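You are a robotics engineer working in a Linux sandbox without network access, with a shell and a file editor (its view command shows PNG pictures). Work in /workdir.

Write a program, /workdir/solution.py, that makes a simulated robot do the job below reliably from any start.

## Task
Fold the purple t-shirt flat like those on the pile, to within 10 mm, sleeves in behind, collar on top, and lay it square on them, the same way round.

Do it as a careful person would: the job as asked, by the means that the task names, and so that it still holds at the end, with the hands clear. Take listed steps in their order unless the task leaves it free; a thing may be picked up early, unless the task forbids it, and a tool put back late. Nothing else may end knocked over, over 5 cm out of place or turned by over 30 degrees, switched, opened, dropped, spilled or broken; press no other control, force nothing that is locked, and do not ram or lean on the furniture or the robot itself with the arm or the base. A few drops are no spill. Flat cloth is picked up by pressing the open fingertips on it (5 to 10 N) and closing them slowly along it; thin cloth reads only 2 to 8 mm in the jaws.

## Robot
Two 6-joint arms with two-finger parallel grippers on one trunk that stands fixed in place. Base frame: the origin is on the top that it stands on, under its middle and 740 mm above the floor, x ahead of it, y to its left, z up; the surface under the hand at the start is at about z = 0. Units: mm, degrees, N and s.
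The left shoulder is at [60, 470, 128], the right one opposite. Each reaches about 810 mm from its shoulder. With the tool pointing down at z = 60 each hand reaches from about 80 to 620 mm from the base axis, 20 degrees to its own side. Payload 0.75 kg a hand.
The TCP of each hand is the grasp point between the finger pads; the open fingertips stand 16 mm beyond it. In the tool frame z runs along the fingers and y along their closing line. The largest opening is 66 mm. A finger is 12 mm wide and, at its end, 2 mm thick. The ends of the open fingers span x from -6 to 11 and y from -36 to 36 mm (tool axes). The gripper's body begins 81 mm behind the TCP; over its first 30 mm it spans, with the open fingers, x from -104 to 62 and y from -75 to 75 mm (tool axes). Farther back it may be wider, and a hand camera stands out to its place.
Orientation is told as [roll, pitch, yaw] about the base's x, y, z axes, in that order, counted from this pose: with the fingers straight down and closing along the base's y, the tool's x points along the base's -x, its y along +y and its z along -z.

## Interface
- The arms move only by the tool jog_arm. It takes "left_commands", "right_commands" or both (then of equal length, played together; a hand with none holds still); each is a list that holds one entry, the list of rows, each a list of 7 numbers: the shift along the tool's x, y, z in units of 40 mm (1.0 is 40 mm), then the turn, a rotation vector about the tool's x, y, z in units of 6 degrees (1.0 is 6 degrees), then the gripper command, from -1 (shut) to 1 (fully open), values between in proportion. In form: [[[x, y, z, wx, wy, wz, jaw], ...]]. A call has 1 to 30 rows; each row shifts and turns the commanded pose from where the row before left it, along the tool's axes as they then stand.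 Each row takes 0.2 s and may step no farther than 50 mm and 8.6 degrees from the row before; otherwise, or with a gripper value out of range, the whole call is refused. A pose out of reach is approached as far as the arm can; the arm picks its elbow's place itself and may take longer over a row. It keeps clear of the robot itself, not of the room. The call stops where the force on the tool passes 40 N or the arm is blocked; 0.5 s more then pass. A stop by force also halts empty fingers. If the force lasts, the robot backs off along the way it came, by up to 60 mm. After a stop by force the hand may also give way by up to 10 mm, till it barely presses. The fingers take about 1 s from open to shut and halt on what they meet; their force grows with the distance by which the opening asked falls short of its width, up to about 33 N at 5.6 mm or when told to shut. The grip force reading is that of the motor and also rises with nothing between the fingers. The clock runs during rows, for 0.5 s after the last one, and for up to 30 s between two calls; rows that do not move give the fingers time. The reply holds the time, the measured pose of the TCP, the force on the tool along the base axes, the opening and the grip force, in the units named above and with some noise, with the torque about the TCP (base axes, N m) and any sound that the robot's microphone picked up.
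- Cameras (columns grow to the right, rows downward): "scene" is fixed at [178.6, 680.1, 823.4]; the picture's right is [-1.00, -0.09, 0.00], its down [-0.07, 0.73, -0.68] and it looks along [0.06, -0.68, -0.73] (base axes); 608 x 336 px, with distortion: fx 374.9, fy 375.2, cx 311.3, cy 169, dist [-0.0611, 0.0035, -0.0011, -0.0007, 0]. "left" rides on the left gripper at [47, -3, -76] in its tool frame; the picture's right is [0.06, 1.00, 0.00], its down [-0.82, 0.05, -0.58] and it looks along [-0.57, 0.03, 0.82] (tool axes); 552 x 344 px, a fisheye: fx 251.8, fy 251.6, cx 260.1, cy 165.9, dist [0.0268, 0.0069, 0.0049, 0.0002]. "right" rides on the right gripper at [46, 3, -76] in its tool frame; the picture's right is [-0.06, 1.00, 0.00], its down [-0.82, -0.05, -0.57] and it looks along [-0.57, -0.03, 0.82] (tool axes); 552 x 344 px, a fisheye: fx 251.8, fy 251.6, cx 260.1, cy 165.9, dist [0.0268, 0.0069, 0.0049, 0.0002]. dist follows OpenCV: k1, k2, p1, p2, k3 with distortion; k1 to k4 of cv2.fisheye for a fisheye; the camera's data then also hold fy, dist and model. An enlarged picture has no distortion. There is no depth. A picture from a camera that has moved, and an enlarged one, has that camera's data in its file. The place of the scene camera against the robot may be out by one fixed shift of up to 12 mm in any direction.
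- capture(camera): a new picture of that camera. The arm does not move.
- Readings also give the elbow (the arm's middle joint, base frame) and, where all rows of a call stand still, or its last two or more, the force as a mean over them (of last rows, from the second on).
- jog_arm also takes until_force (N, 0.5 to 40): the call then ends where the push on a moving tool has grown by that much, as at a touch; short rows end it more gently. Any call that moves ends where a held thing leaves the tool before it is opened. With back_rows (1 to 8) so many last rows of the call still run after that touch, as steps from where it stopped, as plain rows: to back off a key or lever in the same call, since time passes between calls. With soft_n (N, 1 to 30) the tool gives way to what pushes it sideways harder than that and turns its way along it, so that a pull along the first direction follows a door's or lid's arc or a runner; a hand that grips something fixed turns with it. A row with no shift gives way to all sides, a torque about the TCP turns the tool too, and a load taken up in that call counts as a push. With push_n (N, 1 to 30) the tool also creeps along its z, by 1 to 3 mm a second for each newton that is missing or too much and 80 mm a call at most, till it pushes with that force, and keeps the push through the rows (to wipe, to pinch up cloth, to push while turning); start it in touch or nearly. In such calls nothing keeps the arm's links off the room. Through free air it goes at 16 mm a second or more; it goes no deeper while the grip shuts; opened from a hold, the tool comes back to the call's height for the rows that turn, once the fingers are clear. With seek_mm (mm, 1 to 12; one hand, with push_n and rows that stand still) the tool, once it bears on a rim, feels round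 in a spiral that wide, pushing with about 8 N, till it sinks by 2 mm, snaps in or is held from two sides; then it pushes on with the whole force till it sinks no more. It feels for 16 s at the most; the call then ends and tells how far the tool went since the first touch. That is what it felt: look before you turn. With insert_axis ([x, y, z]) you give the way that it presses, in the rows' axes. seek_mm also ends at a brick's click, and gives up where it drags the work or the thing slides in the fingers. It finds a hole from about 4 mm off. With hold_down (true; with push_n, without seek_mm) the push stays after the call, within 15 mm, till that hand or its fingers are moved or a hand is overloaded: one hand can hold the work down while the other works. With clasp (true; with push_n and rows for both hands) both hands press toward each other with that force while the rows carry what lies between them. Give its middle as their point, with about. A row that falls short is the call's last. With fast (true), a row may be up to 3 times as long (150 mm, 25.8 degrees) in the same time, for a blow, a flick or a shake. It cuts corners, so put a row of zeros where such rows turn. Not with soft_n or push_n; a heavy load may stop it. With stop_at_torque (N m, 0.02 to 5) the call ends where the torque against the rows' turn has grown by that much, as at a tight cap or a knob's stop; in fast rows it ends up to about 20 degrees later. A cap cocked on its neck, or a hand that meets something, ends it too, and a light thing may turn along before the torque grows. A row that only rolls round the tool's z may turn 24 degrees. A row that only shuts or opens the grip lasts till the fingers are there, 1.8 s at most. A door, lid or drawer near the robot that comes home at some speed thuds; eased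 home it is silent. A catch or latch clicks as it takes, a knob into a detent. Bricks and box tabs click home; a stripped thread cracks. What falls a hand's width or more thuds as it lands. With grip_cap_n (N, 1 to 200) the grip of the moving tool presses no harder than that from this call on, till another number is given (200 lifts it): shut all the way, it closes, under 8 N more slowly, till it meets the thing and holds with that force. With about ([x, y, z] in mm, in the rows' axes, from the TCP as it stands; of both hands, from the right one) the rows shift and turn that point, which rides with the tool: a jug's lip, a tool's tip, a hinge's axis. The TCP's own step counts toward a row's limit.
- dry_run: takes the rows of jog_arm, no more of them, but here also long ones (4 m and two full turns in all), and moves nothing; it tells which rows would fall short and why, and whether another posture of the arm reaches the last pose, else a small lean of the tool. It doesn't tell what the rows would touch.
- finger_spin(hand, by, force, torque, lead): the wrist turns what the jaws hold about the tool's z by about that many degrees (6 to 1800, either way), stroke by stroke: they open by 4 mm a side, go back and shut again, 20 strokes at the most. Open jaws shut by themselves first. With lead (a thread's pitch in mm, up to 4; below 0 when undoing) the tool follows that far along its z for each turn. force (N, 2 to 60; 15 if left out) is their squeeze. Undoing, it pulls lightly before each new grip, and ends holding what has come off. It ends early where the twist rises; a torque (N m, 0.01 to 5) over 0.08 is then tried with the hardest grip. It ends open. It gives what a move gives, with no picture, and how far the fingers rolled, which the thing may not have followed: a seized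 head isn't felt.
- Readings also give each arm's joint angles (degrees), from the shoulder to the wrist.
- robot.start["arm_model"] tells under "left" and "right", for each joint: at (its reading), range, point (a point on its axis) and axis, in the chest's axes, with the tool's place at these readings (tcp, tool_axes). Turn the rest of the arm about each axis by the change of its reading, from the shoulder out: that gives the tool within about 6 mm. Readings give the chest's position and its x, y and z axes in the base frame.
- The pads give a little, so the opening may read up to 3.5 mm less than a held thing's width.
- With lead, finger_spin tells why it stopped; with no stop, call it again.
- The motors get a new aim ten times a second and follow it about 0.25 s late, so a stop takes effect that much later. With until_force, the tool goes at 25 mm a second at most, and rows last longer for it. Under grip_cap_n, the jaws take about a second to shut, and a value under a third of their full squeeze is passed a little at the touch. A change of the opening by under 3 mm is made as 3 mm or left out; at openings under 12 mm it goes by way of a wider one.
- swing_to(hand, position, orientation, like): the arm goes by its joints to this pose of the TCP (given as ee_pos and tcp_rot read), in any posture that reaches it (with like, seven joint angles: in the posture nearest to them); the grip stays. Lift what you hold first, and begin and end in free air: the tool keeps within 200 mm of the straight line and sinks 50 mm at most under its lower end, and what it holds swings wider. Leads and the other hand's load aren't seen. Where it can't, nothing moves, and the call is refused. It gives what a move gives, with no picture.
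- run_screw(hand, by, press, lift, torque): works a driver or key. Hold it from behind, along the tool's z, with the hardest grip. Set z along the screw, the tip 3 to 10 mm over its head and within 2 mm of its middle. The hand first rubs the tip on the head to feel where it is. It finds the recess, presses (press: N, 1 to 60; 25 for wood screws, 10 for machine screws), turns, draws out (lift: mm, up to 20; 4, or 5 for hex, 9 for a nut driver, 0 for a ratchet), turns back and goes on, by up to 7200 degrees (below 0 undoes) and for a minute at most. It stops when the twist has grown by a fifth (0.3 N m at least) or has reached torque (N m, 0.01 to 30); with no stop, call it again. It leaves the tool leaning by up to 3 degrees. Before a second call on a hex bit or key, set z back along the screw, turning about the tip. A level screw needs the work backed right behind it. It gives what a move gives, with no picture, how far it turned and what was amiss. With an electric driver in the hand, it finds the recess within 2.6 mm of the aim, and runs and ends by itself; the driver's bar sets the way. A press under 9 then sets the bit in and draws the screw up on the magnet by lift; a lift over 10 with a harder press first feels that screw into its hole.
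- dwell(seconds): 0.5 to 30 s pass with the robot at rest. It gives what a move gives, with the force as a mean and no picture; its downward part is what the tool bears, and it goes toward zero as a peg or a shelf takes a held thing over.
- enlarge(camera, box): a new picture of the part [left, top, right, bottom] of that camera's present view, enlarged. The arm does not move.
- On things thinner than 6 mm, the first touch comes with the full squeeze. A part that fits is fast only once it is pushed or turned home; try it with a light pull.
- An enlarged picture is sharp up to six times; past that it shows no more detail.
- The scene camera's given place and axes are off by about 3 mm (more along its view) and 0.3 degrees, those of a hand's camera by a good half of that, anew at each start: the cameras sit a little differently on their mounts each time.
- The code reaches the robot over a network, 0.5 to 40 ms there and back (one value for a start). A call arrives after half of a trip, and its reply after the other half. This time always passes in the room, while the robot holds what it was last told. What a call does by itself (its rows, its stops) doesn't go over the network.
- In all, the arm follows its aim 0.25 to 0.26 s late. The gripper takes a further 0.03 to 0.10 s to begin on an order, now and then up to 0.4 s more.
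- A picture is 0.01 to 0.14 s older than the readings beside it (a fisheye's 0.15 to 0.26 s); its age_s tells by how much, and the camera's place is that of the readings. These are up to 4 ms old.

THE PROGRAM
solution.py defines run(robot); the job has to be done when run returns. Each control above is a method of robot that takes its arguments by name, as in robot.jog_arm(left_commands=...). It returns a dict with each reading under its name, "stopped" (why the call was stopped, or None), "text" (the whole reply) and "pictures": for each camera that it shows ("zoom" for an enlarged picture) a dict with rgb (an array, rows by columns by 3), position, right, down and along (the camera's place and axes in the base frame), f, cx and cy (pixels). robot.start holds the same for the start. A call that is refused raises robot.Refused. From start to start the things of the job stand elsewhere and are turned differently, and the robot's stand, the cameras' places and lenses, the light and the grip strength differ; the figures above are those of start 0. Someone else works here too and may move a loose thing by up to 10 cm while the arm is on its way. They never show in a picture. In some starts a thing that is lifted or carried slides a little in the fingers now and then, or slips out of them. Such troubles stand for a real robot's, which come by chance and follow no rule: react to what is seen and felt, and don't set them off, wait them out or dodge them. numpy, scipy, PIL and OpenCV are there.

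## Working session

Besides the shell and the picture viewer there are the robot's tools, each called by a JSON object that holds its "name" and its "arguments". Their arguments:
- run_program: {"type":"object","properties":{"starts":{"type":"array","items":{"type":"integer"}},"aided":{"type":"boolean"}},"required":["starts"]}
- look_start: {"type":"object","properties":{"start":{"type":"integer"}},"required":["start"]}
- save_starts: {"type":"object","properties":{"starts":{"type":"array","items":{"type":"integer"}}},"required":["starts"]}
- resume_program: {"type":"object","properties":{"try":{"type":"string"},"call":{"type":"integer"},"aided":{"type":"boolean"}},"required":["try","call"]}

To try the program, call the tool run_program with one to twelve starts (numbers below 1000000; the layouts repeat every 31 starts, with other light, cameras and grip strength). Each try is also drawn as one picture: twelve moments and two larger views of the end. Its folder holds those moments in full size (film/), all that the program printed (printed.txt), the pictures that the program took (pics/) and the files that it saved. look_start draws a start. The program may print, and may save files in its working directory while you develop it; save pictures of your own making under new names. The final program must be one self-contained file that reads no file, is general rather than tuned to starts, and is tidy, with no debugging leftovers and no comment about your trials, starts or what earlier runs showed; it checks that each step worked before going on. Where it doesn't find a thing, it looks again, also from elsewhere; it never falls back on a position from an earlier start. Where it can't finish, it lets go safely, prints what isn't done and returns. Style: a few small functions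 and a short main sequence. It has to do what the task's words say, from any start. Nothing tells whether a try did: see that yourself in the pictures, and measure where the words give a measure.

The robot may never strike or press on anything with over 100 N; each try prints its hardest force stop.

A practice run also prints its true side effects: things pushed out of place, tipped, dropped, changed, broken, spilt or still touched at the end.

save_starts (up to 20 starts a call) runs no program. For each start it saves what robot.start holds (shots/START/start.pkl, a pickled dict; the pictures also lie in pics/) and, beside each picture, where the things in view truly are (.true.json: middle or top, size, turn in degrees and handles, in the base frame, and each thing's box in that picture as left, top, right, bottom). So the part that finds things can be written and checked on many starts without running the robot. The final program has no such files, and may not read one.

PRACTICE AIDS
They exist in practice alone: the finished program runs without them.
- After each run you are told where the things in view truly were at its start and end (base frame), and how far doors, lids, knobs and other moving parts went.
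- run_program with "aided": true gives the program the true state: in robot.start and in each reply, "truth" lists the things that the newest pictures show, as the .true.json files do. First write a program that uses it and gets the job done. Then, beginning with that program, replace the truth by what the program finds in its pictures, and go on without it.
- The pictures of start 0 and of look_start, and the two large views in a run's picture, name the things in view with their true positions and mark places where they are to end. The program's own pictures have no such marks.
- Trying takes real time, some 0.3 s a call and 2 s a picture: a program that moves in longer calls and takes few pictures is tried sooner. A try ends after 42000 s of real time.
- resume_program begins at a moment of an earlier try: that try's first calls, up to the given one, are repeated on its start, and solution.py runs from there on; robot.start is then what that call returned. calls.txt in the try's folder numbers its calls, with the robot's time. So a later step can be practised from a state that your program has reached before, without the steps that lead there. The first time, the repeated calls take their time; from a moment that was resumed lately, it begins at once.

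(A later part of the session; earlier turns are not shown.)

```bash
cd /workdir/runs; for s in 4 25 17; do echo "== $s"; grep -n -B2 -A0 -E "Letting go: (a pose|the cloth is out)|stopped on its way|is thick" 035_start$s/log.txt | grep -v "^--\|snap" | cut -c1-420; done | head -70
```

```text
== 4
206-lag {'left': array([ 0.5, -0. ,  0.6])}
207-#176 rise<slide<smooth<lay_by_shoulders t=323.1 dt=2.0 real=36 | l p=[148, 382, 36] F=[-2, 1, 1] gap=60.1 left hand out of reach, approached as far as the arm can: row 7 (row 7: the arm would meet the robot's body; short by 13.0 mm and 8.0 degrees)
208:Letting go: a pose was out of reach
209-#177 recover<unfold<attempt t=324.3 dt=1.2 real=4 | l p=[148, 381, 36] F=[-2, 1, 0] gap=62.9 left hand out of reach, approached as far as the arm can: row 1 (row 1: the arm would meet the robot's body; short by 5.0 mm and 6.0 degrees)
210:The left hand stopped on its way back: a pose was out of reach
480-lag {'left': array([ 1. , -0.6,  1. ])}
481-#391 rise<slide<smooth<lay_by_shoulders t=709.2 dt=1.6 real=30 | l p=[159, 398, 27] F=[-2, 1, -1] gap=58.3 left hand out of reach, approached as far as the arm can: row 5 (row 5: the arm would meet the robot's body; short by 7.0 mm and 4.0 degrees)
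482:Letting go: a pose was out of reach
483-#392 recover<unfold<attempt t=709.9 dt=0.7 real=12 | l p=[159, 398, 27] F=[-1, 1, 0] gap=62.0 left hand out of reach, approached as far as the arm can: row 1 (row 1: the arm would meet the robot's body; short by 4.0 mm and 2.0 degrees)
484:The left hand stopped on its way back: a pose was out of reach
778-shirt 2 [159.4 250.5] angle 5 shear 3 area 94920.0 neck 0.00 sh 0.00 0.00 hem 0.92 sides 0.95 0.94 all 0.56 sleeves 0.09 0.71 False
779-touch 1468 {'left': (array([177., 400.]), -177, array([254., 376., 495., -22.,   0.,  -0.]), array([-21., -20.,  52.,  -7., 120., -97.])), 'right': (array([186., 122.]), -177, array([155., 103., 495., -22.,   0.,   0.]), array([79., 13., 44.,  6., 51.,  8.]))}
780:Letting go: the cloth is out of reach
833-touch 161 {'left': (array([164., 333.]), -166, array([254., 376., 495., -25.,   0.,  -0.]), array([ -14.,  -21.,   53.,  -11.,  119., -100.])), 'right': (array([182., 109.]), -166, array([155., 103., 495., -25.,   0.,   0.]), array([82., 12., 47., -6., 48.,  4.]))}
834-#658 touch<pinch<take<lay_by_hem t=1215.9 dt=7.2 real=6 | l p=[142, 357, 64] F=[1, 0, 2] gap=42.8 | r p=[157, 114, 51] F=[0, 1, 3] gap=41.9 left hand out of reach, approached as far as the arm can: row 29 (row 29: the arm would meet the robot's body; short by 8.0 mm and 0.0 degrees)
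835:Letting go: a pose was out of reach
929-lag {'left': array([ 1.1, -0.3,  0.8])}
930-#730 rise<slide<smooth<lay_by_shoulders t=1356.5 dt=1.9 real=44 | l p=[156, 397, 28] F=[-2, 2, 0] gap=60.1 left hand out of reach, approached as far as the arm can: row 7 (row 7: the arm would meet the robot's body; short by 11.0 mm and 7.0 degrees)
931:Letting go: a pose was out of reach
932-#731 recover<unfold<attempt t=1357.8 dt=1.3 real=20 | l p=[156, 397, 28] F=[-1, 1, 1] gap=62.9 left hand out of reach, approached as far as the arm can: row 1 (row 1: the arm would meet the robot's body; short by 4.0 mm and 4.0 degrees)
933:The left hand stopped on its way back: a pose was out of reach
940-touch 808 {'left': (array([199., 416.]), 177, array([587., 275., 432.,  -1.,   0.,  -0.]), array([-17.,  14.,  45.,  -8.,  68.,  76.])), 'right': (array([123.,  99.]), 177, array([502., -44., 432.,  -1.,   0.,   0.]), array([ 46.,  21.,  39.,  -7.,  58., -39.]))}
941-#739 touch<pinch<take<lay_by_shoulders t=1374.8 dt=6.4 real=85 | l p=[179, 421, 93] F=[5, -3, 14] gap=42.2 | r p=[83, 113, 68] F=[1, 2, 1] gap=41.9 left hand out of reach, approached as far as the arm can: row 25 (row 25: the arm would meet the robot's body; short by 17.0 mm and 7.0 degrees)
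942:Letting go: a pose was out of reach
== 25
509-touch 314 {'left': (array([185., 361.]), 163, array([579., 211., 444.,  -1.,   0.,  -0.]), array([-23.,  18.,  39., -10.,  66.,  84.])), 'right': (array([117.,  94.]), 163, array([510., -50., 444.,  -1.,   0.,   0.]), array([ 42.,  18.,  46.,   3.,  49., -31.]))}
510-#406 touch<pinch<take<lay_by_shoulders t=739.7 dt=6.7 real=5 | l p=[177, 378, 78] F=[1, 0, 1] gap=42.2 | r p=[95, 102, 41] F=[0, 1, 1] gap=41.7 left hand out of reach, approached as far as the arm can: row 26 (row 26: the arm would meet the robot's body; short by 26.0 mm and 0.0 degrees)
511:Letting go: a pose was out of reach
520-#414 touch<pinch<take<lay_by_shoulders t=763.5 dt=1.4 real=1 | l p=[196, 393, 59] F=[3, -2, 5] gap=41.3 | r p=[94, 72, 50] F=[0, 2, 1] gap=41.0
521-#415 touch<pinch<take<lay_by_shoulders t=764.4 dt=0.9 real=1 | l p=[197, 393, 50] F=[3, -2, 5] gap=41.3 | r p=[96, 72, 32] F=[0, 1, 1] gap=41.0 left hand out of reach, approached as far as the arm can: row 2 (row 2: the arm would meet the robot's body; short by 9.0 mm and 0.0 degrees)
522:The cloth is thick here: a pose was out of reach
523-lag {'left': array([ 2.5, -3.6, 27.3]), 'right': array([-0.7,  0.7, 16.3])}
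524-#416 pinch<take<lay_by_shoulders<unfold t=765.1 dt=0.7 real=6 | l p=[197, 393, 50] F=[3, -3, 6] gap=41.3 | r p=[97, 71, 19] F=[-1, 1, 9] gap=41.0 left hand out of reach, approached as far as the arm can: row 1 (row 1: the arm would meet the robot's body; short by 15.0 mm and 1.0 degrees)
525:The cloth is thick here: a pose was out of reach
573-lag {'left': array([1.5, 0.1, 2.2])}
574-#452 pinch<carry<flip<fold_sleeve t=827.8 dt=1.0 real=21 | l p=[256, 412, 18] F=[-2, 2, 8] gap=36.7 stopped in row 3 (left hand): the force on the tool passed its limit at 44 N (the readings are from after the stop); the commanded pose is now the measured one
575:The cloth is thick here: stopped in row 3 (left hand): the force on the tool passed its limit at 44 N (the readings are from after the stop); the commanded pose is now the measured one
943-#730 touch<pinch<take<lay_by_shoulders t=1362.9 dt=5.4 real=4 | l p=[192, 368, 55] F=[0, 0, 2] gap=41.7 | r p=[85, 120, 41] F=[0, 0, 2] gap=43.2
944-#731 touch<pinch<take<lay_by_shoulders t=1364.0 dt=1.1 real=10 | l p=[191, 368, 27] F=[0, 0, 2] gap=41.7 | r p=[86, 123, 20] F=[0, 5, 10] gap=43.2 left hand out of reach, approached as far as the arm can: row 3 (row 3: the arm would meet the robot's body; short by 6.0 mm and 0.0 degrees)
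945:The cloth is thick here: a pose was out of reach
946-lag {'left': array([ 1. , -1.5,  6.1]), 'right': array([2.3, 1.3, 3.9])}
947-#732 pinch<take<lay_by_shoulders<unfold t=1364.7 dt=0.7 real=12 | l p=[191, 368, 26] F=[0, 0, 1] gap=41.7 | r p=[86, 124, 19] F=[0, 2, 14] gap=43.4 left hand out of reach, approached as far as the arm can: row 1 (row 1: the arm would meet the robot's body; short by 11.0 mm and 1.0 degrees)
948:The cloth is thick here: a pose was out of reach
963-lag {'left': array([-0.1, -0.5,  0. ]), 'right': array([-3.3,  0. ,  3.7])}
964-#744 pinch<take<lay_by_shoulders<unfold t=1388.9 dt=0.7 real=16 | l p=[208, 386, 19] F=[-3, 2, 15] gap=42.3 | r p=[77, 77, 19] F=[-1, 1, 16] gap=41.3 left hand out of reach, approached as far as the arm can: row 1 (row 1: the arm would meet the robot's body; short by 5.0 mm and 0.0 degrees)
965:The cloth is thick here: a pose was out of reach
== 17
148-shirt 2 [324.8  18.9] angle 98 shear -13 area 76092.0 neck 0.60 sh 0.83 1.00 hem 0.43 sides 0.00 0.94 all 0.42 sleeves 0.00 0.21 False
149-touch 2510 {'left': (array([415., 406.]), 97, array([587., 335., 432.,  52.,   0.,  -0.]), array([-12.,  13.,  44.,  -5.,  73., -72.])), 'right': (array([167., 302.]), 97, array([502.,  16., 432.,  52.,   0.,   0.]), array([49., 21., 51., -9., 30., -6.]))}
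150:Letting go: the cloth is out of reach
300-#241 rise<slide<smooth<lay_by_shoulders t=444.2 dt=1.9 real=41 | l p=[98, 228, 127] F=[0, 1, -2] gap=59.9
301-touch 2767 {'left': (array([184., 423.]), 233, array([167., 437.,  40.,   0.,   0.,   0.]), array([-18.,   7., 136.,   1.,  88.,  19.]))}
302:Letting go: the cloth is out of reach
314-lag {'left': array([ 1.8, -0.1,  3.4]), 'right': array([3.4, 1.5, 5.2])}
315-#253 pinch<take<lay_by_shoulders<unfold t=473.3 dt=1.2 real=35 | l p=[240, 468, 19] F=[2, 0, 2] gap=18.1 | r p=[137, 166, 25] F=[-1, -8, 0] gap=20.0 stopped in row 4 (left hand): the force on the tool passed its limit at 40 N (the readings are from after the stop); the commanded pose is now the measured one
316:The cloth is thick here: stopped in row 4 (left hand): the force on the tool passed its limit at 40 N (the readings are from after the stop); the commanded pose is now the measured one
344-#272 rise<slide<smooth<lay_by_shoulders t=501.5 dt=1.9 real=44 | l p=[95, 205, 126] F=[0, -1, -2] gap=59.9
345-touch 3165 {'left': (array([174., 412.]), 235, array([156., 424.,  40.,   0.,   0.,   0.]), array([-34.,   6., 137.,   4.,  88.,  -1.]))}
346:Letting go: the cloth is out of reach
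419-lag {'left': array([ 1.1, -0.4,  2.1]), 'right': array([0.7, 0.8, 1.7])}
420-#326 pinch<take<lay_by_shoulders<unfold t=614.7 dt=1.1 real=26 | l p=[172, 293, 20] F=[1, 2, 8] gap=28.1 | r p=[385, 68, 28] F=[7, 6, 1] gap=27.4 stopped in row 3 (left hand): the force on the tool passed its limit at 40 N (the readings are from after the stop); the commanded pose is now the measured one
421:The cloth is thick here: stopped in row 3 (left hand): the force on the tool passed its limit at 40 N (the readings are from after the stop); the commanded pose is now the measured one
446-#344 rise<slide<smooth<lay_by_shoulders t=651.7 dt=1.9 real=38 | l p=[93, 213, 126] F=[0, 0, -3] gap=59.9
447-touch 2802 {'left': (array([179., 412.]), 232, array([162., 426.,  40.,   0.,   0.,   0.]), array([-33.,   7., 136.,   5.,  88.,   3.]))}
448:Letting go: the cloth is out of reach
457-#353 touch<pinch<take<lay_by_shoulders t=670.8 dt=5.9 real=5 | l p=[211, 462, 44] F=[0, 1, 2] gap=42.2 | r p=[114, 153, 51] F=[0, 4, 1] gap=41.4
458-#354 touch<pinch<take<lay_by_shoulders t=672.0 dt=1.2 real=13 | l p=[212, 464, 18] F=[2, 0, 2] gap=42.2 | r p=[116, 155, 21] F=[-1, 4, 8] gap=41.4 left hand out of reach, approached as far as the arm can: row 3 (row 3: the arm would meet the robot's body; short by 8.0 mm and 0.0 degrees)
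459:The cloth is thick here: a pose was out of reach
460-lag {'left': array([ 1. , -0.6,  7.6]), 'right': array([-0.3,  1.3,  3.8])}
```

```bash
cd /workdir/src; ls -la; wc -l core.py hands.py job13.py; cat build.sh final.sh; cat sub.py
```

```text
total 804
drwxr-xr-x 2 agent agent  4096 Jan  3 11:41 .
drwxr-xr-x 8 agent agent  4096 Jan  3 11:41 ..
-rw-r--r-- 1 agent agent   209 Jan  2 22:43 b1.py
-rw-r--r-- 1 agent agent   521 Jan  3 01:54 b2.py
-rw-r--r-- 1 agent agent   515 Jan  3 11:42 b3.py
-rwxr-xr-x 1 agent agent    76 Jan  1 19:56 build.sh
-rw-r--r-- 1 agent agent 27342 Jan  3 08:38 core.py
-rw-r--r-- 1 agent agent 26633 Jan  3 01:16 core10.py
-rw-r--r-- 1 agent agent 27225 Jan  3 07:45 core11.py
-rw-r--r-- 1 agent agent 27225 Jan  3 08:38 core12.py
-rw-r--r-- 1 agent agent 26191 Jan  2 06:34 core7.py
-rw-r--r-- 1 agent agent 26310 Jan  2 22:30 core9.py
-rw-r--r-- 1 agent agent 22756 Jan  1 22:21 core_009.py
-rw-r--r-- 1 agent agent 24172 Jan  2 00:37 core_010.py
-rw-r--r-- 1 agent agent 24418 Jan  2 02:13 core_011.py
-rw-r--r-- 1 agent agent 24580 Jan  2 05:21 core_016.py
-rw-r--r-- 1 agent agent  6491 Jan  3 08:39 dbg.py
-rwxr-xr-x 1 agent agent    94 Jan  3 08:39 final.sh
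-rw-r--r-- 1 agent agent 11013 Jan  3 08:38 hands.py
-rw-r--r-- 1 agent agent 10483 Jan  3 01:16 hands10.py
-rw-r--r-- 1 agent agent 10522 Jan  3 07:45 hands11.py
-rw-r--r-- 1 agent agent 11003 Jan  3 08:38 hands12.py
-rw-r--r-- 1 agent agent  9954 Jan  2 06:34 hands7.py
-rw-r--r-- 1 agent agent 10577 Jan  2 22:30 hands9.py
-rw-r--r-- 1 agent agent  8909 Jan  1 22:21 hands_009.py
-rw-r--r-- 1 agent agent  9507 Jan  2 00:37 hands_010.py
-rw-r--r-- 1 agent agent  9330 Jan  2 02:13 hands_011.py
-rw-r--r-- 1 agent agent  9878 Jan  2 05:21 hands_016.py
-rw-r--r-- 1 agent agent  7143 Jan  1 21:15 hands_old.py
-rw-r--r-- 1 agent agent 15276 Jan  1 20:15 job1.py
-rw-r--r-- 1 agent agent 25693 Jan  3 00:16 job10.py
-rw-r--r-- 1 agent agent 26619 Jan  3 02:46 job11.py
-rw-r--r-- 1 agent agent 27902 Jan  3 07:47 job12.py
-rw-r--r-- 1 agent agent 29645 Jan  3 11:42 job13.py
-rw-r--r-- 1 agent agent 17387 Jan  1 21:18 job2.py
-rw-r--r-- 1 agent agent 20245 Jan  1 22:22 job3.py
-rw-r--r-- 1 agent agent 20337 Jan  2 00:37 job4.py
-rw-r--r-- 1 agent agent 21313 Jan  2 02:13 job5.py
-rw-r--r-- 1 agent agent 23401 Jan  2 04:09 job6.py
-rw-r--r-- 1 agent agent 24013 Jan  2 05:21 job7.py
-rw-r--r-- 1 agent agent 25411 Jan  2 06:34 job8.py
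-rw-r--r-- 1 agent agent 27025 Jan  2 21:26 job9.py
-rw-r--r-- 1 agent agent    34 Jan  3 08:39 m1.py
-rw-r--r-- 1 agent agent  1028 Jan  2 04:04 probe.py
-rw-r--r-- 1 agent agent   170 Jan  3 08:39 sub.py
-rw-r--r-- 1 agent agent  1083 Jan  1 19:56 x1.py
-rw-r--r-- 1 agent agent  1159 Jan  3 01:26 x10.py
-rw-r--r-- 1 agent agent   456 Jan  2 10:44 x2.py
-rw-r--r-- 1 agent agent  1355 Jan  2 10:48 x3.py
-rw-r--r-- 1 agent agent   533 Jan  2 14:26 x4.py
-rw-r--r-- 1 agent agent   309 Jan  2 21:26 x5.py
-rw-r--r-- 1 agent agent  1627 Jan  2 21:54 x6.py
-rw-r--r-- 1 agent agent   388 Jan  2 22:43 x7.py
-rw-r--r-- 1 agent agent   346 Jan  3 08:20 x8.py
-rw-r--r-- 1 agent agent   326 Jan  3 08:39 x9.py
  540 core.py
  207 hands.py
  527 job13.py
 1274 total
#!/bin/bash
cd /workdir/src; cat core.py "$@" dbg.py > /workdir/solution.py
#!/bin/bash
cd /workdir/src; cat core.py hands.py $1 | grep -v '# DBG' > /workdir/solution.py
def sub(path, pairs):
    t=open(path).read()
    for a,b in pairs:
        assert t.count(a)==1,(path,a,t.count(a))
        t=t.replace(a,b)
    open(path,'w').write(t)
```

```bash
cd /workdir/src; cat core.py
```

```text
"""Unfolds a crumpled t-shirt, folds it like those on the pile and lays it on them."""
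import time
from dataclasses import dataclass

import cv2
import numpy as np
from scipy import ndimage
from scipy.optimize import least_squares
from scipy.spatial import ConvexHull, cKDTree
from scipy.spatial.transform import Rotation

HANDS = ("left", "right")
SIDE = {"left": 1, "right": -1}
SHOULDER = {"left": np.array([60.0, 470, 128]), "right": np.array([60.0, -470, 128])}
JOINT_LOW = np.array([-165, -98, 22, -100, 14, -165])
JOINT_HIGH = np.array([165, 65, 170, 100, 120, 165])
HAND_RIM = np.array([[x, s * y, -97] for x, y in ((-104, 0), (-104, 45), (0, 75), (62, 45), (62, 0))
                     for s in (-1, 1)], float)
JOINT_FRICTION = np.array([0.25, 0.6, 0.55, 0.35, 0.22, 0.35])
FAR_LIMIT = 590
OPEN = 66
CELL = 2.0
FOLDED = np.array([189.0, 229])


class Trouble(Exception):
    """A step did not work."""


class Lost(Exception):
    """The job cannot go on."""


class Missed(Trouble):
    """A pinch caught nothing."""


# ---------------------------------------------------------------- geometry

def rot(axes, *angles):
    """Turns about moving axes in degrees, as matrices; the angles may be arrays."""
    result = np.eye(3)
    for axis, angle in zip(axes, angles):
        cross = np.cross(np.eye(3), np.eye(3)["XYZ".index(axis)])
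        angle = np.radians(angle)[..., None, None]
        result = result @ (np.eye(3) + np.sin(angle) * cross + (1 - np.cos(angle)) * (cross @ cross))
    return result


def norm(v):
    return np.linalg.norm(v, axis=-1)


def bearing(v):
    return np.degrees(np.arctan2(v[..., 1], v[..., 0]))


def toward(angle):
    return np.stack([np.cos(np.radians(angle)), np.sin(np.radians(angle))], -1)


def wrap(angle, period=360):
    return (angle + period / 2) % period - period / 2


def at_height(xy, z):
    return np.concatenate([xy, np.broadcast_to(z, np.shape(xy)[:-1])[..., None]], -1)


def grid(*axes):
    return np.stack(np.meshgrid(*axes, indexing="ij"), -1).reshape(-1, len(axes)).astype(float)


@dataclass
class Frame:
    """A garment's place on the table: u runs across it to the right, v along it toward the collar."""
    origin: np.ndarray
    angle: float

    def world(self, uv):
        return self.origin + np.asarray(uv) @ toward(np.array([self.angle - 90, self.angle]))

    def local(self, xy):
        return (xy - self.origin) @ toward(np.array([self.angle - 90, self.angle])).T


def forward(hand, joints):
    """Fingertip position and tool axes at these joint angles."""
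    q = np.moveaxis(joints, -1, 0)
    upper, fore = rot("ZY", q[0], q[1]), rot("ZY", q[0], q[1] + q[2] - 90)
    axes = fore @ rot("XYX", *q[3:]) @ rot("Y", 90)
    return SHOULDER[hand] + upper @ [60, 0, 300] + 300 * fore[..., 0] + 216 * axes[..., 2], axes


def inverse(hand, tip, axes):
    """Joint angles for a fingertip pose; a stretched arm where it is out of reach."""
    wrist = tip - 216 * axes[..., 2] - SHOULDER[hand]
    span = norm(wrist)
    rise = np.degrees(np.arcsin(wrist[..., 2] / span))
    upper, fore = (np.degrees(np.arccos(np.clip((a * a + span ** 2 - b * b) / (2 * a * span), -1, 1)))
                   for a, b in ((305.94, 300), (300, 305.94)))
    rest = np.swapaxes(rot("ZY", bearing(wrist), fore - rise), -1, -2) @ axes @ rot("Y", -90)
    arm = np.stack([bearing(wrist), 78.69 - rise - upper, 11.31 + upper + fore], -1)
    return np.concatenate([arm, Rotation.from_matrix(rest).as_euler("XYX", degrees=True)], -1)


def swing(tilt):
    """Turns that tilt downward fingers along these level vectors, in degrees."""
    return Rotation.from_rotvec(at_height(tilt[..., ::-1] * [1, -1], 0), degrees=True).as_matrix()


def hand_axes(heading, tilt):
    """Tool axes with the jaws closing across `heading`, the fingers tilted along the vectors `tilt`."""
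    return swing(tilt) @ rot("Z", heading) @ np.diag([-1.0, 1, -1])


# ---------------------------------------------------------------- arms

class Arms:
    """Moves both arms along joint paths, allowing for the offsets of their joint readings."""

    def __init__(self, robot):
        self.robot, self.reply = robot, robot.start
        self.offset = {hand: np.zeros(6) for hand in HANDS}
        self.command = {hand: self.read(hand) for hand in HANDS}
        self.opening = {hand: OPEN for hand in HANDS}
        self.queue, self.holding = [], set()
        self.pile, self.pile_top = None, 0.0

    def read(self, hand):
        axes = rot("ZYX", *self.reply[hand + "_tcp_rot"][::-1]) @ np.diag([-1.0, 1, -1])
        return inverse(hand, self.reply[hand + "_ee_pos"] + 16 * axes[:, 2], axes)

    def tip(self, hand):
        return forward(hand, self.read(hand) + self.offset[hand])[0]

    def aim(self, hand):
        """Joint angles at the end of all that is planned."""
        return (self.queue[-1][0] if self.queue else self.command)[hand] + self.offset[hand]

    def holds(self, hand):
        return self.reply[hand + "_finger_gap"] > 0.8

    def over_pile(self, points, margin):
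        return (abs(self.pile.local(points[..., :2])) < FOLDED / 2 + margin).all(-1)

    def strain(self, hand, tip, axes, partner=None, room=0):
        """Joint angles for candidate poses, and how far each breaks a joint limit or a clearance."""
        joints = inverse(hand, tip, axes)
        wrist = tip - 216 * axes[:, :, 2]
        cost = abs(joints - np.clip(joints, JOINT_LOW, JOINT_HIGH)).sum(1)
        cost += np.maximum(0, norm(wrist - SHOULDER[hand]) - 603)
        rim = np.asarray(tip)[..., None, :] + HAND_RIM @ np.swapaxes(axes, 1, 2)
        floor = 15 + (self.pile_top * self.over_pile(rim, 15) if self.pile else 0)
        gaps = [rim[..., 2] - floor, FAR_LIMIT - rim[..., 0]]
        elbow, foot = SHOULDER[hand] + rot("ZY", joints[:, 0], joints[:, 1]) @ [60, 0, 300], SHOULDER[hand] - [0, 0, 105]
        forearm, fingers = np.linspace(wrist, elbow, 4, axis=1), (wrist + 208 * axes[:, :, 2])[:, None]
        for part, to_foot, to_mast in ((rim, 143, 52), (fingers, 160, 85), (forearm, 180, 106)):
            gaps.append(norm(part - foot) - to_foot)
            gaps.append(np.hypot(part[..., 0] + 0.42 * np.maximum(0, part[..., 2] - 100), part[..., 1]) - to_mast - room)
        if partner is not None:
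            middle = np.reshape(tip, (-1, 3)).mean(0)
            for part, size in ((rim, 20), (wrist[:, None], 65)):
                gaps.append((part - (middle + partner) / 2) @ (middle - partner) / norm(middle - partner) - size)
        return joints, cost + sum(np.maximum(0, -gap.min(1)) for gap in gaps)

    def leading(self, hand, trail):
        """The joint path to ask for, so that the soft joints follow `trail` in spite of friction and weight."""
        path = np.array([self.read(hand) + self.offset[hand], *trail])
        friction = JOINT_FRICTION * np.tanh(np.diff(path, axis=0) / 1.5)
        path[:, 1] -= (norm((forward(hand, path)[0] - SHOULDER[hand])[:, :2]) - 205) / 380
        return np.stack([path[:-1] + friction, path[1:] + friction], 1).reshape(-1, 6)

    def plan(self, paths=None, opening=None, step=48.0, rows=1):
        """Queues rows along joint paths {hand: [joints, ...]}, while the jaws go evenly to `opening`."""
        joints, jaws = self.queue[-1] if self.queue else (self.command, self.opening)
        count = max(map(len, paths.values())) if paths else 1
        fine, cost = {}, np.full(count * 12, 1e-6)
        for hand in HANDS:
            path = [np.clip(q, JOINT_LOW, JOINT_HIGH) - self.offset[hand] for q in (paths or {}).get(hand, [])]
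            path = np.array([joints[hand], *path])
            fine[hand] = ndimage.map_coordinates(
                path, grid(np.linspace(0, len(path) - 1, len(cost) + 1), range(6)).T, order=1,
                mode="nearest").reshape(-1, 6)
            tips, axes = forward(hand, fine[hand])
            turns = Rotation.from_matrix(np.swapaxes(axes[:-1], 1, 2) @ axes[1:]).magnitude()
            cost = np.max([cost, norm(np.diff(tips - 16 * axes[..., 2], axis=0)) / step, np.degrees(turns) / 8.2], 0)
        total = np.concatenate([[0], np.cumsum(cost)])
        rows = max(rows, int(np.ceil(total[-1])))
        for part in np.arange(1, rows + 1) / rows:
            self.queue.append((
                {h: np.array([np.interp(part * total[-1], total, q) for q in fine[h].T]) for h in HANDS},
                {h: jaws[h] + part * ((opening or {}).get(h, jaws[h]) - jaws[h]) for h in HANDS}))

    def rows(self, hand, states):
        tips, axes = forward(hand, np.array([self.command[hand]] + [joints[hand] for joints, _ in states]))
        shift = np.einsum("nij,ni->nj", axes[:-1], np.diff(tips - 16 * axes[..., 2], axis=0))
        turn = Rotation.from_matrix(np.swapaxes(axes[:-1], 1, 2) @ axes[1:]).as_rotvec(degrees=True)
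        jaws = np.clip([2 * opening[hand] / OPEN - 1 for _, opening in states], -1, 1)
        return np.column_stack([shift / 40, turn / 6, jaws]).tolist()

    def play(self):
        """Runs the queued rows; raises Trouble where the robot ends them early."""
        queue, self.queue = self.queue, []
        for first in range(0, len(queue), 30):
            states = queue[first:first + 30]
            moving = [h for h in HANDS if any(norm(q[h] - self.command[h]) > 1e-6 or jaws[h] != self.opening[h]
                                              for q, jaws in states)] or HANDS
            self.reply = self.robot.jog_arm(**{hand + "_commands": [self.rows(hand, states)] for hand in moving})
            self.command, self.opening = states[-1]
            if self.reply["stopped"] or "out of reach" in self.reply["text"]:
                self.command = {h: self.read(h) if h in moving else self.command[h] for h in HANDS}
                raise Trouble(self.reply["stopped"] or "a pose was out of reach")

    def others_away(self, paths):
        """These paths, and for each other empty hand one to its resting place."""
        return {h: [np.array([10 * SIDE[h], -25, 100, 0, 100, 0])] for h in HANDS if h not in self.holding} | paths


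# ---------------------------------------------------------------- cameras

@dataclass
class Picture:
    hand: str
    joints: np.ndarray
    rgb: np.ndarray


class Eyes:
    """The two hand cameras: choosing views, calibrating the joint offsets, mapping the table."""

    def __init__(self, arms):
        self.arms, self.lens, self.mount = arms, {}, {}
        self.random = np.random.default_rng(0)
        for hand in HANDS:
            self.lens[hand] = lens = arms.robot.start["pictures"][hand]
            tip, axes = forward(hand, arms.read(hand))
            self.mount[hand] = (axes.T @ (lens["position"] - tip),
                                axes.T @ np.column_stack([lens["right"], lens["down"], lens["along"]]))

    def camera(self, hand, joints):
        tip, axes = forward(hand, joints)
        return tip + axes @ self.mount[hand][0], axes @ self.mount[hand][1]

    def project(self, hand, joints, points, margin=0):
        """Pixels of points, and how well each is seen from above (0 where the fingers hide it)."""
        lens, (place, axes) = self.lens[hand], self.camera(hand, joints)
        sight = points - place[..., None, :]
        local = sight @ axes
        off_axis = norm(local[..., :2]) + 1e-9
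        angle = np.arctan2(off_axis, local[..., 2])
        radius = angle * np.polyval([*lens["dist"][::-1], 1], angle ** 2)
        shift = local[..., :2] * (radius / off_axis)[..., None] * [lens["f"], lens["fy"]]
        pixels = shift + [lens["cx"], lens["cy"]]
        across, down = abs(shift[..., 0]), shift[..., 1]
        clear = ((down < 0.28 * np.clip(across - 90, 0, 130) - 66 - margin)
                 | (across < 0.24 * np.maximum(0, down + 35) + 68 - margin))
        clear &= (norm(shift) < 255 - margin) & (abs(pixels[..., 1] - 171.5) < 169 - margin)
        return pixels, clear * (-sight[..., 2] / norm(sight)).clip(0) ** 2 / norm(sight)

    def views(self, hand, target, heights, count=3000, slant=0.45):
        """Random safe joint angles at which the hand's camera looks toward `target`."""
        draw = lambda low, high: self.random.uniform(low, high, count)
        place, turn = self.mount[hand]
        spread = slant * heights[1] + max(0, norm(target[:2] - SHOULDER[hand][:2]) - 500)
        camera = target + at_height(toward(draw(0, 360)) * draw(0, spread)[:, None], draw(*heights))
        sight = target - camera
        axes = rot("ZYZ", bearing(sight), np.degrees(np.arccos(sight[:, 2] / norm(sight))), draw(-180, 180))
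        axes = axes @ rot("XY", draw(-32, 30), draw(-25, 25)) @ turn.T
        tips = camera - axes @ place
        joints, cost = self.arms.strain(hand, tips, axes, room=55)
        return joints[(cost == 0) & (tips[:, 2] > self.arms.pile_top + 110) & (joints[:, 2] > 38) & (joints[:, 2] < 135)]

    def take(self, hand, views):
        """Pictures from these views, with the other arm out of the way."""
        pictures = []
        for joints in sorted(views, key=lambda q: q[5] * np.sign(views[0][5] - self.arms.aim(hand)[5])):
            self.arms.plan(self.arms.others_away({hand: [joints]}), {hand: OPEN})
            self.arms.plan(rows=2)
            try:
                self.arms.play()
            except (Trouble, self.arms.robot.Refused) as trouble:
                print("A view was left out:", trouble)
                continue
            rgb = self.arms.robot.capture(camera=hand)["pictures"][hand]["rgb"]
            pictures.append(Picture(hand, self.arms.read(hand), rgb))
        return pictures

    def cover(self, hand, points, heights, most=4):
        """Pictures that together show `points` from as nearly above as the arm allows."""
        views = self.views(hand, points.mean(0), heights)
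        quality = self.project(hand, views, points, margin=6)[1]
        quality = np.sqrt(quality / quality.max())
        quality[quality < 0.5 * quality.max(0)] = 0
        chosen, have = [], np.zeros(len(points))
        while len(chosen) < most and (not chosen or (have[quality.max(0) > 0] == 0).any()):
            travel = abs(views - (chosen[-1] if chosen else self.arms.aim(hand))).max(1)
            best = np.argmax(np.maximum(quality - have, 0).sum(1) * (1 - travel / 1500))
            chosen.append(views[best])
            have = np.maximum(have, quality[best])
        return self.take(hand, chosen)

    def view_from(self, hand, points, place):
        """The joint angles that show the most of `points` with the camera nearest to `place`."""
        views = self.views(hand, points.mean(0), (260, 430), 6000, 0.9)
        hidden = (self.project(hand, views, points, margin=6)[1] == 0).mean(1)
        return views[np.argmin(norm((self.camera(hand, views)[0] - place) * [1, 1, 0.4]) + 1000 * hidden)]

    def chart(self, pictures, low, high, height):
        """The pictures laid on the level plane at `height`, without what the pile hides there."""
        shape = ((np.asarray(high) - low) / CELL).astype(int)
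        points = at_height(low + CELL * grid(range(shape[0]), range(shape[1])), height)
        rgb, best = np.zeros((*shape, 3), np.uint8), np.zeros(shape)
        for picture in pictures:
            joints = picture.joints + self.arms.offset[picture.hand]
            pixels, quality = self.project(picture.hand, joints, points)
            if self.arms.pile and height < self.arms.pile_top / 2:
                camera = self.camera(picture.hand, joints)[0]
                for part in np.linspace(0, self.arms.pile_top / camera[2], 4):
                    quality[self.arms.over_pile(points + part * (camera - points), 9)] = 0
            better = quality.reshape(shape) > best
            laid = cv2.remap(picture.rgb, pixels.reshape(*shape, 2).astype(np.float32), None, cv2.INTER_LINEAR)
            rgb[better], best[better] = laid[better], quality.reshape(shape)[better]
        return Chart(np.asarray(low), rgb, best > 0)

    def sight_print(self, hand, mark):
        """Joint angles and pixels of the print's marks, from a variety of wrist postures."""
        views = self.views(hand, mark, (260, 540), 12000)
        ring = mark + at_height(85 * toward(np.arange(0, 360, 45)), 0)
        pixels, quality = self.project(hand, views, ring, margin=12)
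        good = quality.min(1) > 0.45 * quality.min(1).max()
        views, traits = views[good], np.column_stack([views[good], pixels[good].mean(1) / 3])
        chosen = [0]
        while len(chosen) < 10:
            chosen.append(np.argmax(cKDTree(traits[chosen]).query(traits)[0]))
        return self.sightings(self.take(hand, views[chosen]), mark)

    def sightings(self, pictures, mark):
        found = [(picture, self.chart([picture], mark[:2] - 200, mark[:2] + 200, mark[2]).marks()) for picture in pictures]
        return [(p.joints, self.project(p.hand, p.joints + self.arms.offset[p.hand], at_height(marks, mark[2]))[0])
                for p, marks in found if marks is not None]

    def find_print(self, pictures, mark):
        """The three marks of the print near `mark`, in space, from one hand's pictures; or None."""
        hand, sightings = pictures[0].hand, self.sightings(pictures, mark)
        if len(sightings) < 2:
            return None
        joints, pixels = map(np.array, zip(*sightings))
        misfit = lambda x: (self.project(hand, joints + self.arms.offset[hand], x.reshape(3, 3))[0] - pixels).ravel()
        return least_squares(misfit, np.tile(mark, 3), loss="soft_l1").x.reshape(3, 3)

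    def section(self, pictures, middle, height):
        """The points round `middle` on the level plane at `height` that all pictures show as cloth."""
        charts = [self.chart([picture], middle - 220, middle + 220, height) for picture in pictures]
        inside = np.all([chart.cloth | ~chart.seen for chart in charts], 0) & (sum(chart.seen for chart in charts) > 1)
        inside = ndimage.binary_opening(inside)
        return charts[0].xy[inside & largest(ndimage.binary_dilation(inside, iterations=12))]

    def calibrate(self, mark):
        """Fits joint offsets and camera mounts to views of the print near `mark`; gives its three marks."""
        sightings = {hand: [] for hand in HANDS}
        for hand in HANDS * 3:
            if len(sightings[hand]) < 7:
                sightings[hand] += self.sight_print(hand, mark)
        if min(map(len, sightings.values())) < 5:
            raise Trouble("the print on the pile was not seen often enough")
        spread = np.tile([1.2, 0.5, 0.5, 4, 4, 4, 0.2, 0.2, 0.2, 1, 1, 1], 2)
        mounts = dict(self.mount)

        def misfit(x):
            errors = []
            for hand, values in zip(HANDS, (x[9:] * spread).reshape(2, 12)):
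                self.arms.offset[hand] = values[:6]
                self.mount[hand] = mounts[hand][0] + values[9:], mounts[hand][1] @ rot("XYZ", *values[6:9])
                joints, pixels = map(np.array, zip(*sightings[hand]))
                errors += [self.project(hand, joints + values[:6], x[:9].reshape(3, 3))[0] - pixels]
            return np.append(np.concatenate(errors) / 0.6, x[9:])

        rough = least_squares(misfit, np.append(np.tile(mark, 3), np.zeros(24)))
        fit = least_squares(misfit, rough.x, loss="soft_l1")
        if np.percentile(abs(misfit(fit.x)[:-24]), 85) > 3.5:
            self.arms.offset, self.mount = {hand: np.zeros(6) for hand in HANDS}, mounts
            raise Trouble("the views of the pile do not agree")
        print("CAL", list(map(len, sightings.values())), np.percentile(abs(fit.fun[:-24]), 85).round(2), fit.x[:9], self.arms.offset)  # DBG
        return fit.x[:9].reshape(3, 3)


@dataclass
class Chart:
    """A top view of the table; rows run along x, columns along y."""
    corner: np.ndarray
    rgb: np.ndarray
    seen: np.ndarray

    def __post_init__(self):
        red, green, blue = np.moveaxis(cv2.GaussianBlur(self.rgb.astype(np.float32), (0, 0), 0.7), -1, 0)
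        total = red + green + blue + 20
        self.green = green
        self.purple = self.seen & (blue - green > 0.04 * total) & (red - green > 0.02 * total)
        self.cloth = ndimage.binary_fill_holes(self.purple)
        self.yellow = self.seen & self.cloth & (green - blue > 0.07 * total)
        self.xy = self.corner + CELL * np.stack(np.indices(self.seen.shape), -1)

    def at(self, layer, points):
        cells = np.moveaxis(points - self.corner, -1, 0) / CELL
        return ndimage.map_coordinates(layer.astype(np.float32), cells, order=0)

    def note(self):
        """Middle of the largest yellow print on purple cloth, or None."""
        spot = self.yellow & largest(ndimage.binary_dilation(self.yellow, iterations=4))
        return self.xy[spot].mean(0) if spot.sum() > 80 else None

    def marks(self):
        """The note's middle and a point in the left and the right half of the lettering, or None."""
        note = self.note()
        if note is None:
            return None
        top = ndimage.binary_fill_holes(ndimage.binary_closing(self.purple, iterations=6))
        top = ndimage.binary_erosion(top, iterations=2) & (norm(self.xy - note) < 125)
        ink = top * np.maximum(0, self.green / np.median(self.green[top]) - 1.4)
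        yellow = ndimage.binary_propagation(self.yellow & (ink > 0), mask=ink > 0.1)
        white = largest(ndimage.binary_dilation((ink > 0.3) & ~yellow, iterations=5)) & ~yellow & (ink > 0)
        if min(yellow.sum(), white.sum()) < 80 or not self.seen[ndimage.binary_dilation(yellow | white)].all():
            return None
        note, middle = (np.average(self.xy[part], 0, ink[part]) for part in (yellow, white))
        variance, axes = np.linalg.eigh(np.cov(self.xy[white].T, aweights=ink[white]))
        half = axes[:, 1] * np.sqrt(variance[1]) * np.sign(np.linalg.det([axes[:, 1], note - middle]))
        return np.array([note, middle - half, middle + half]) if variance[0] < 64 and 28 < norm(half) < 48 else None


def largest(mask):
    labels, _ = ndimage.label(mask)
    return labels == 1 + np.argmax(np.bincount(labels.ravel(), minlength=2)[1:])


# ---------------------------------------------------------------- the shirt

HALF_PATTERN = np.array([[157, 0], [157, 255], [195, 240], [247, 322], [157, 380], [62, 418], [53, 435], [22, 425]], float)
PATTERN = np.concatenate([HALF_PATTERN, HALF_PATTERN[::-1] * [-1, 1]])


def trace(polygon, spacing):
    """Evenly spaced points round a counter-clockwise polygon, and the bearings of its outward normals."""
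    closed = np.vstack([polygon, polygon[:1]])
    along = np.concatenate([[0], np.cumsum(norm(np.diff(closed, axis=0)))])
    points = np.column_stack([np.interp(np.arange(0, along[-1], spacing), along, c) for c in closed.T])
    return points, bearing(np.roll(points, -1, 0) - np.roll(points, 1, 0)) - 90


OUTLINE, OUTLINE_NORMALS = trace(PATTERN, 6)
NECK = OUTLINE[:, 1] > 412
SHOULDERS = (OUTLINE[:, 1] > 385) & ~NECK
HEM = OUTLINE[:, 1] < 1
SIDES = (OUTLINE[:, 1] < 220) & ~HEM
SLEEVES = abs(OUTLINE[:, 0]) > 175


def shape_terms(uv):
    """The terms by which the pattern may shift, shear and bend at these places."""
    u, v = np.moveaxis((np.asarray(uv) - [0, 220]) / 200, -1, 0)
    return np.stack([np.ones_like(u), u, v, u * v, v * v], -1)


class Shirt:
    """The shirt as one chart shows it: its edge, and the place where its pattern fits that best."""

    def __init__(self, chart, before=None):
        self.chart, self.mask, self.drawn_from = chart, largest(ndimage.binary_opening(chart.cloth)), None
        self.area = self.mask.sum() * CELL ** 2
        if self.area < 8000:
            raise Trouble("the shirt is not in view")
        self.points = chart.xy[self.mask]
        contour = cv2.findContours(self.mask.astype(np.uint8), cv2.RETR_EXTERNAL, cv2.CHAIN_APPROX_NONE)[0][0]
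        edge = ndimage.gaussian_filter1d(chart.corner + CELL * contour[:, 0, ::-1], 1.2, axis=0, mode="wrap")
        self.edge, self.normals = trace(edge, 4)
        self.tree = cKDTree(self.edge)
        if before:
            self.frame, self.warp = before.frame, before.warp
            self.fits = self.match(self.frame, self.warp, 14)[0]
        else:
            self.frame, self.warp, self.fits = max(map(self.refine, self.guesses()), key=lambda fit: fit[2] @ (1 + NECK))

    def guesses(self):
        peaks = []
        for angle in range(0, 360, 3):
            own, seen = np.nonzero(abs(wrap(OUTLINE_NORMALS[:, None] + angle - 90 - self.normals)) < 20)
            origins = self.edge[seen] - Frame(np.zeros(2), angle).world(OUTLINE)[own]
            votes, *bins = np.histogram2d(*origins.T, [np.arange(-900, 1300, 8)] * 2, weights=1.0 + NECK[own])
            votes = cv2.GaussianBlur(votes, (3, 3), 0.8)
            cell = np.unravel_index(votes.argmax(), votes.shape)
            peaks.append((votes.max(), Frame(bins[0][list(cell)] + 4.0, angle)))
        return [frame for _, frame in sorted(peaks, key=lambda peak: -peak[0])[:12]]

    def match(self, frame, warp, reach):
        """Which points of the pattern lie within reach of the edge, the edge's normals there and how far off it is."""
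        points = frame.world(OUTLINE) + shape_terms(OUTLINE) @ warp
        distance, near = self.tree.query(points)
        fits = (distance < reach) & (abs(wrap(OUTLINE_NORMALS + frame.angle - 90 - self.normals[near])) < 35)
        normals = toward(self.normals[near][fits])
        return fits, normals, ((self.edge[near] - points)[fits] * normals).sum(1)

    def refine(self, frame):
        """Draws the pattern onto the edge, letting it give a little; tells which of its points get there."""
        warp, stiffness = np.zeros((5, 2)), np.diag(np.repeat([0.02, 0.4, 0.4, 1.2, 1.2], 2))
        for reach in (14, 18, 18, 18, 16, 14, 12, 10, 8, 8):
            fits, normals, errors = self.match(frame, warp, reach)
            slope = (shape_terms(OUTLINE[fits])[:, :, None] * normals[:, None]).reshape(-1, 10)
            errors += slope @ warp.ravel()
            warp = np.linalg.solve(slope.T @ slope + stiffness, slope.T @ errors).reshape(5, 2)
        return frame, warp, fits

    def place(self, uv):
        """Where these places of the pattern lie on the table."""
        return self.frame.world(uv) + shape_terms(uv) @ self.warp

    def course(self, start, end):
        return bearing(self.place(end) - self.place(start))

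    def shear(self):
        return wrap(self.course([0, 0], [0, 425]) - self.course([-100, 220], [100, 220]) - 90)

    def covered(self, us, vs):
        """Those of these places of the pattern on which cloth lies."""
        places = grid(us, vs)
        places = places[self.chart.at(self.mask, self.place(places)) > 0]
        if len(places) == 0:
            raise Trouble("the shirt is not where it lay")
        return places

    def reach(self, side, vs):
        """How far the cloth reaches out to that side at these places along the pattern."""
        return np.array([side * self.covered(side * np.arange(270), [v])[-1, 0] for v in vs])

    def fit(self, part, side=0):
        """The share of that part of the pattern (on that side) which lies on the edge."""
        return self.fits[part & (OUTLINE[:, 0] * side >= 0)].mean()

    def face_up(self):
        chest = norm(self.chart.xy[self.chart.yellow & self.mask] - self.place([0, 318])) < 55
        return chest.sum() > 100
```

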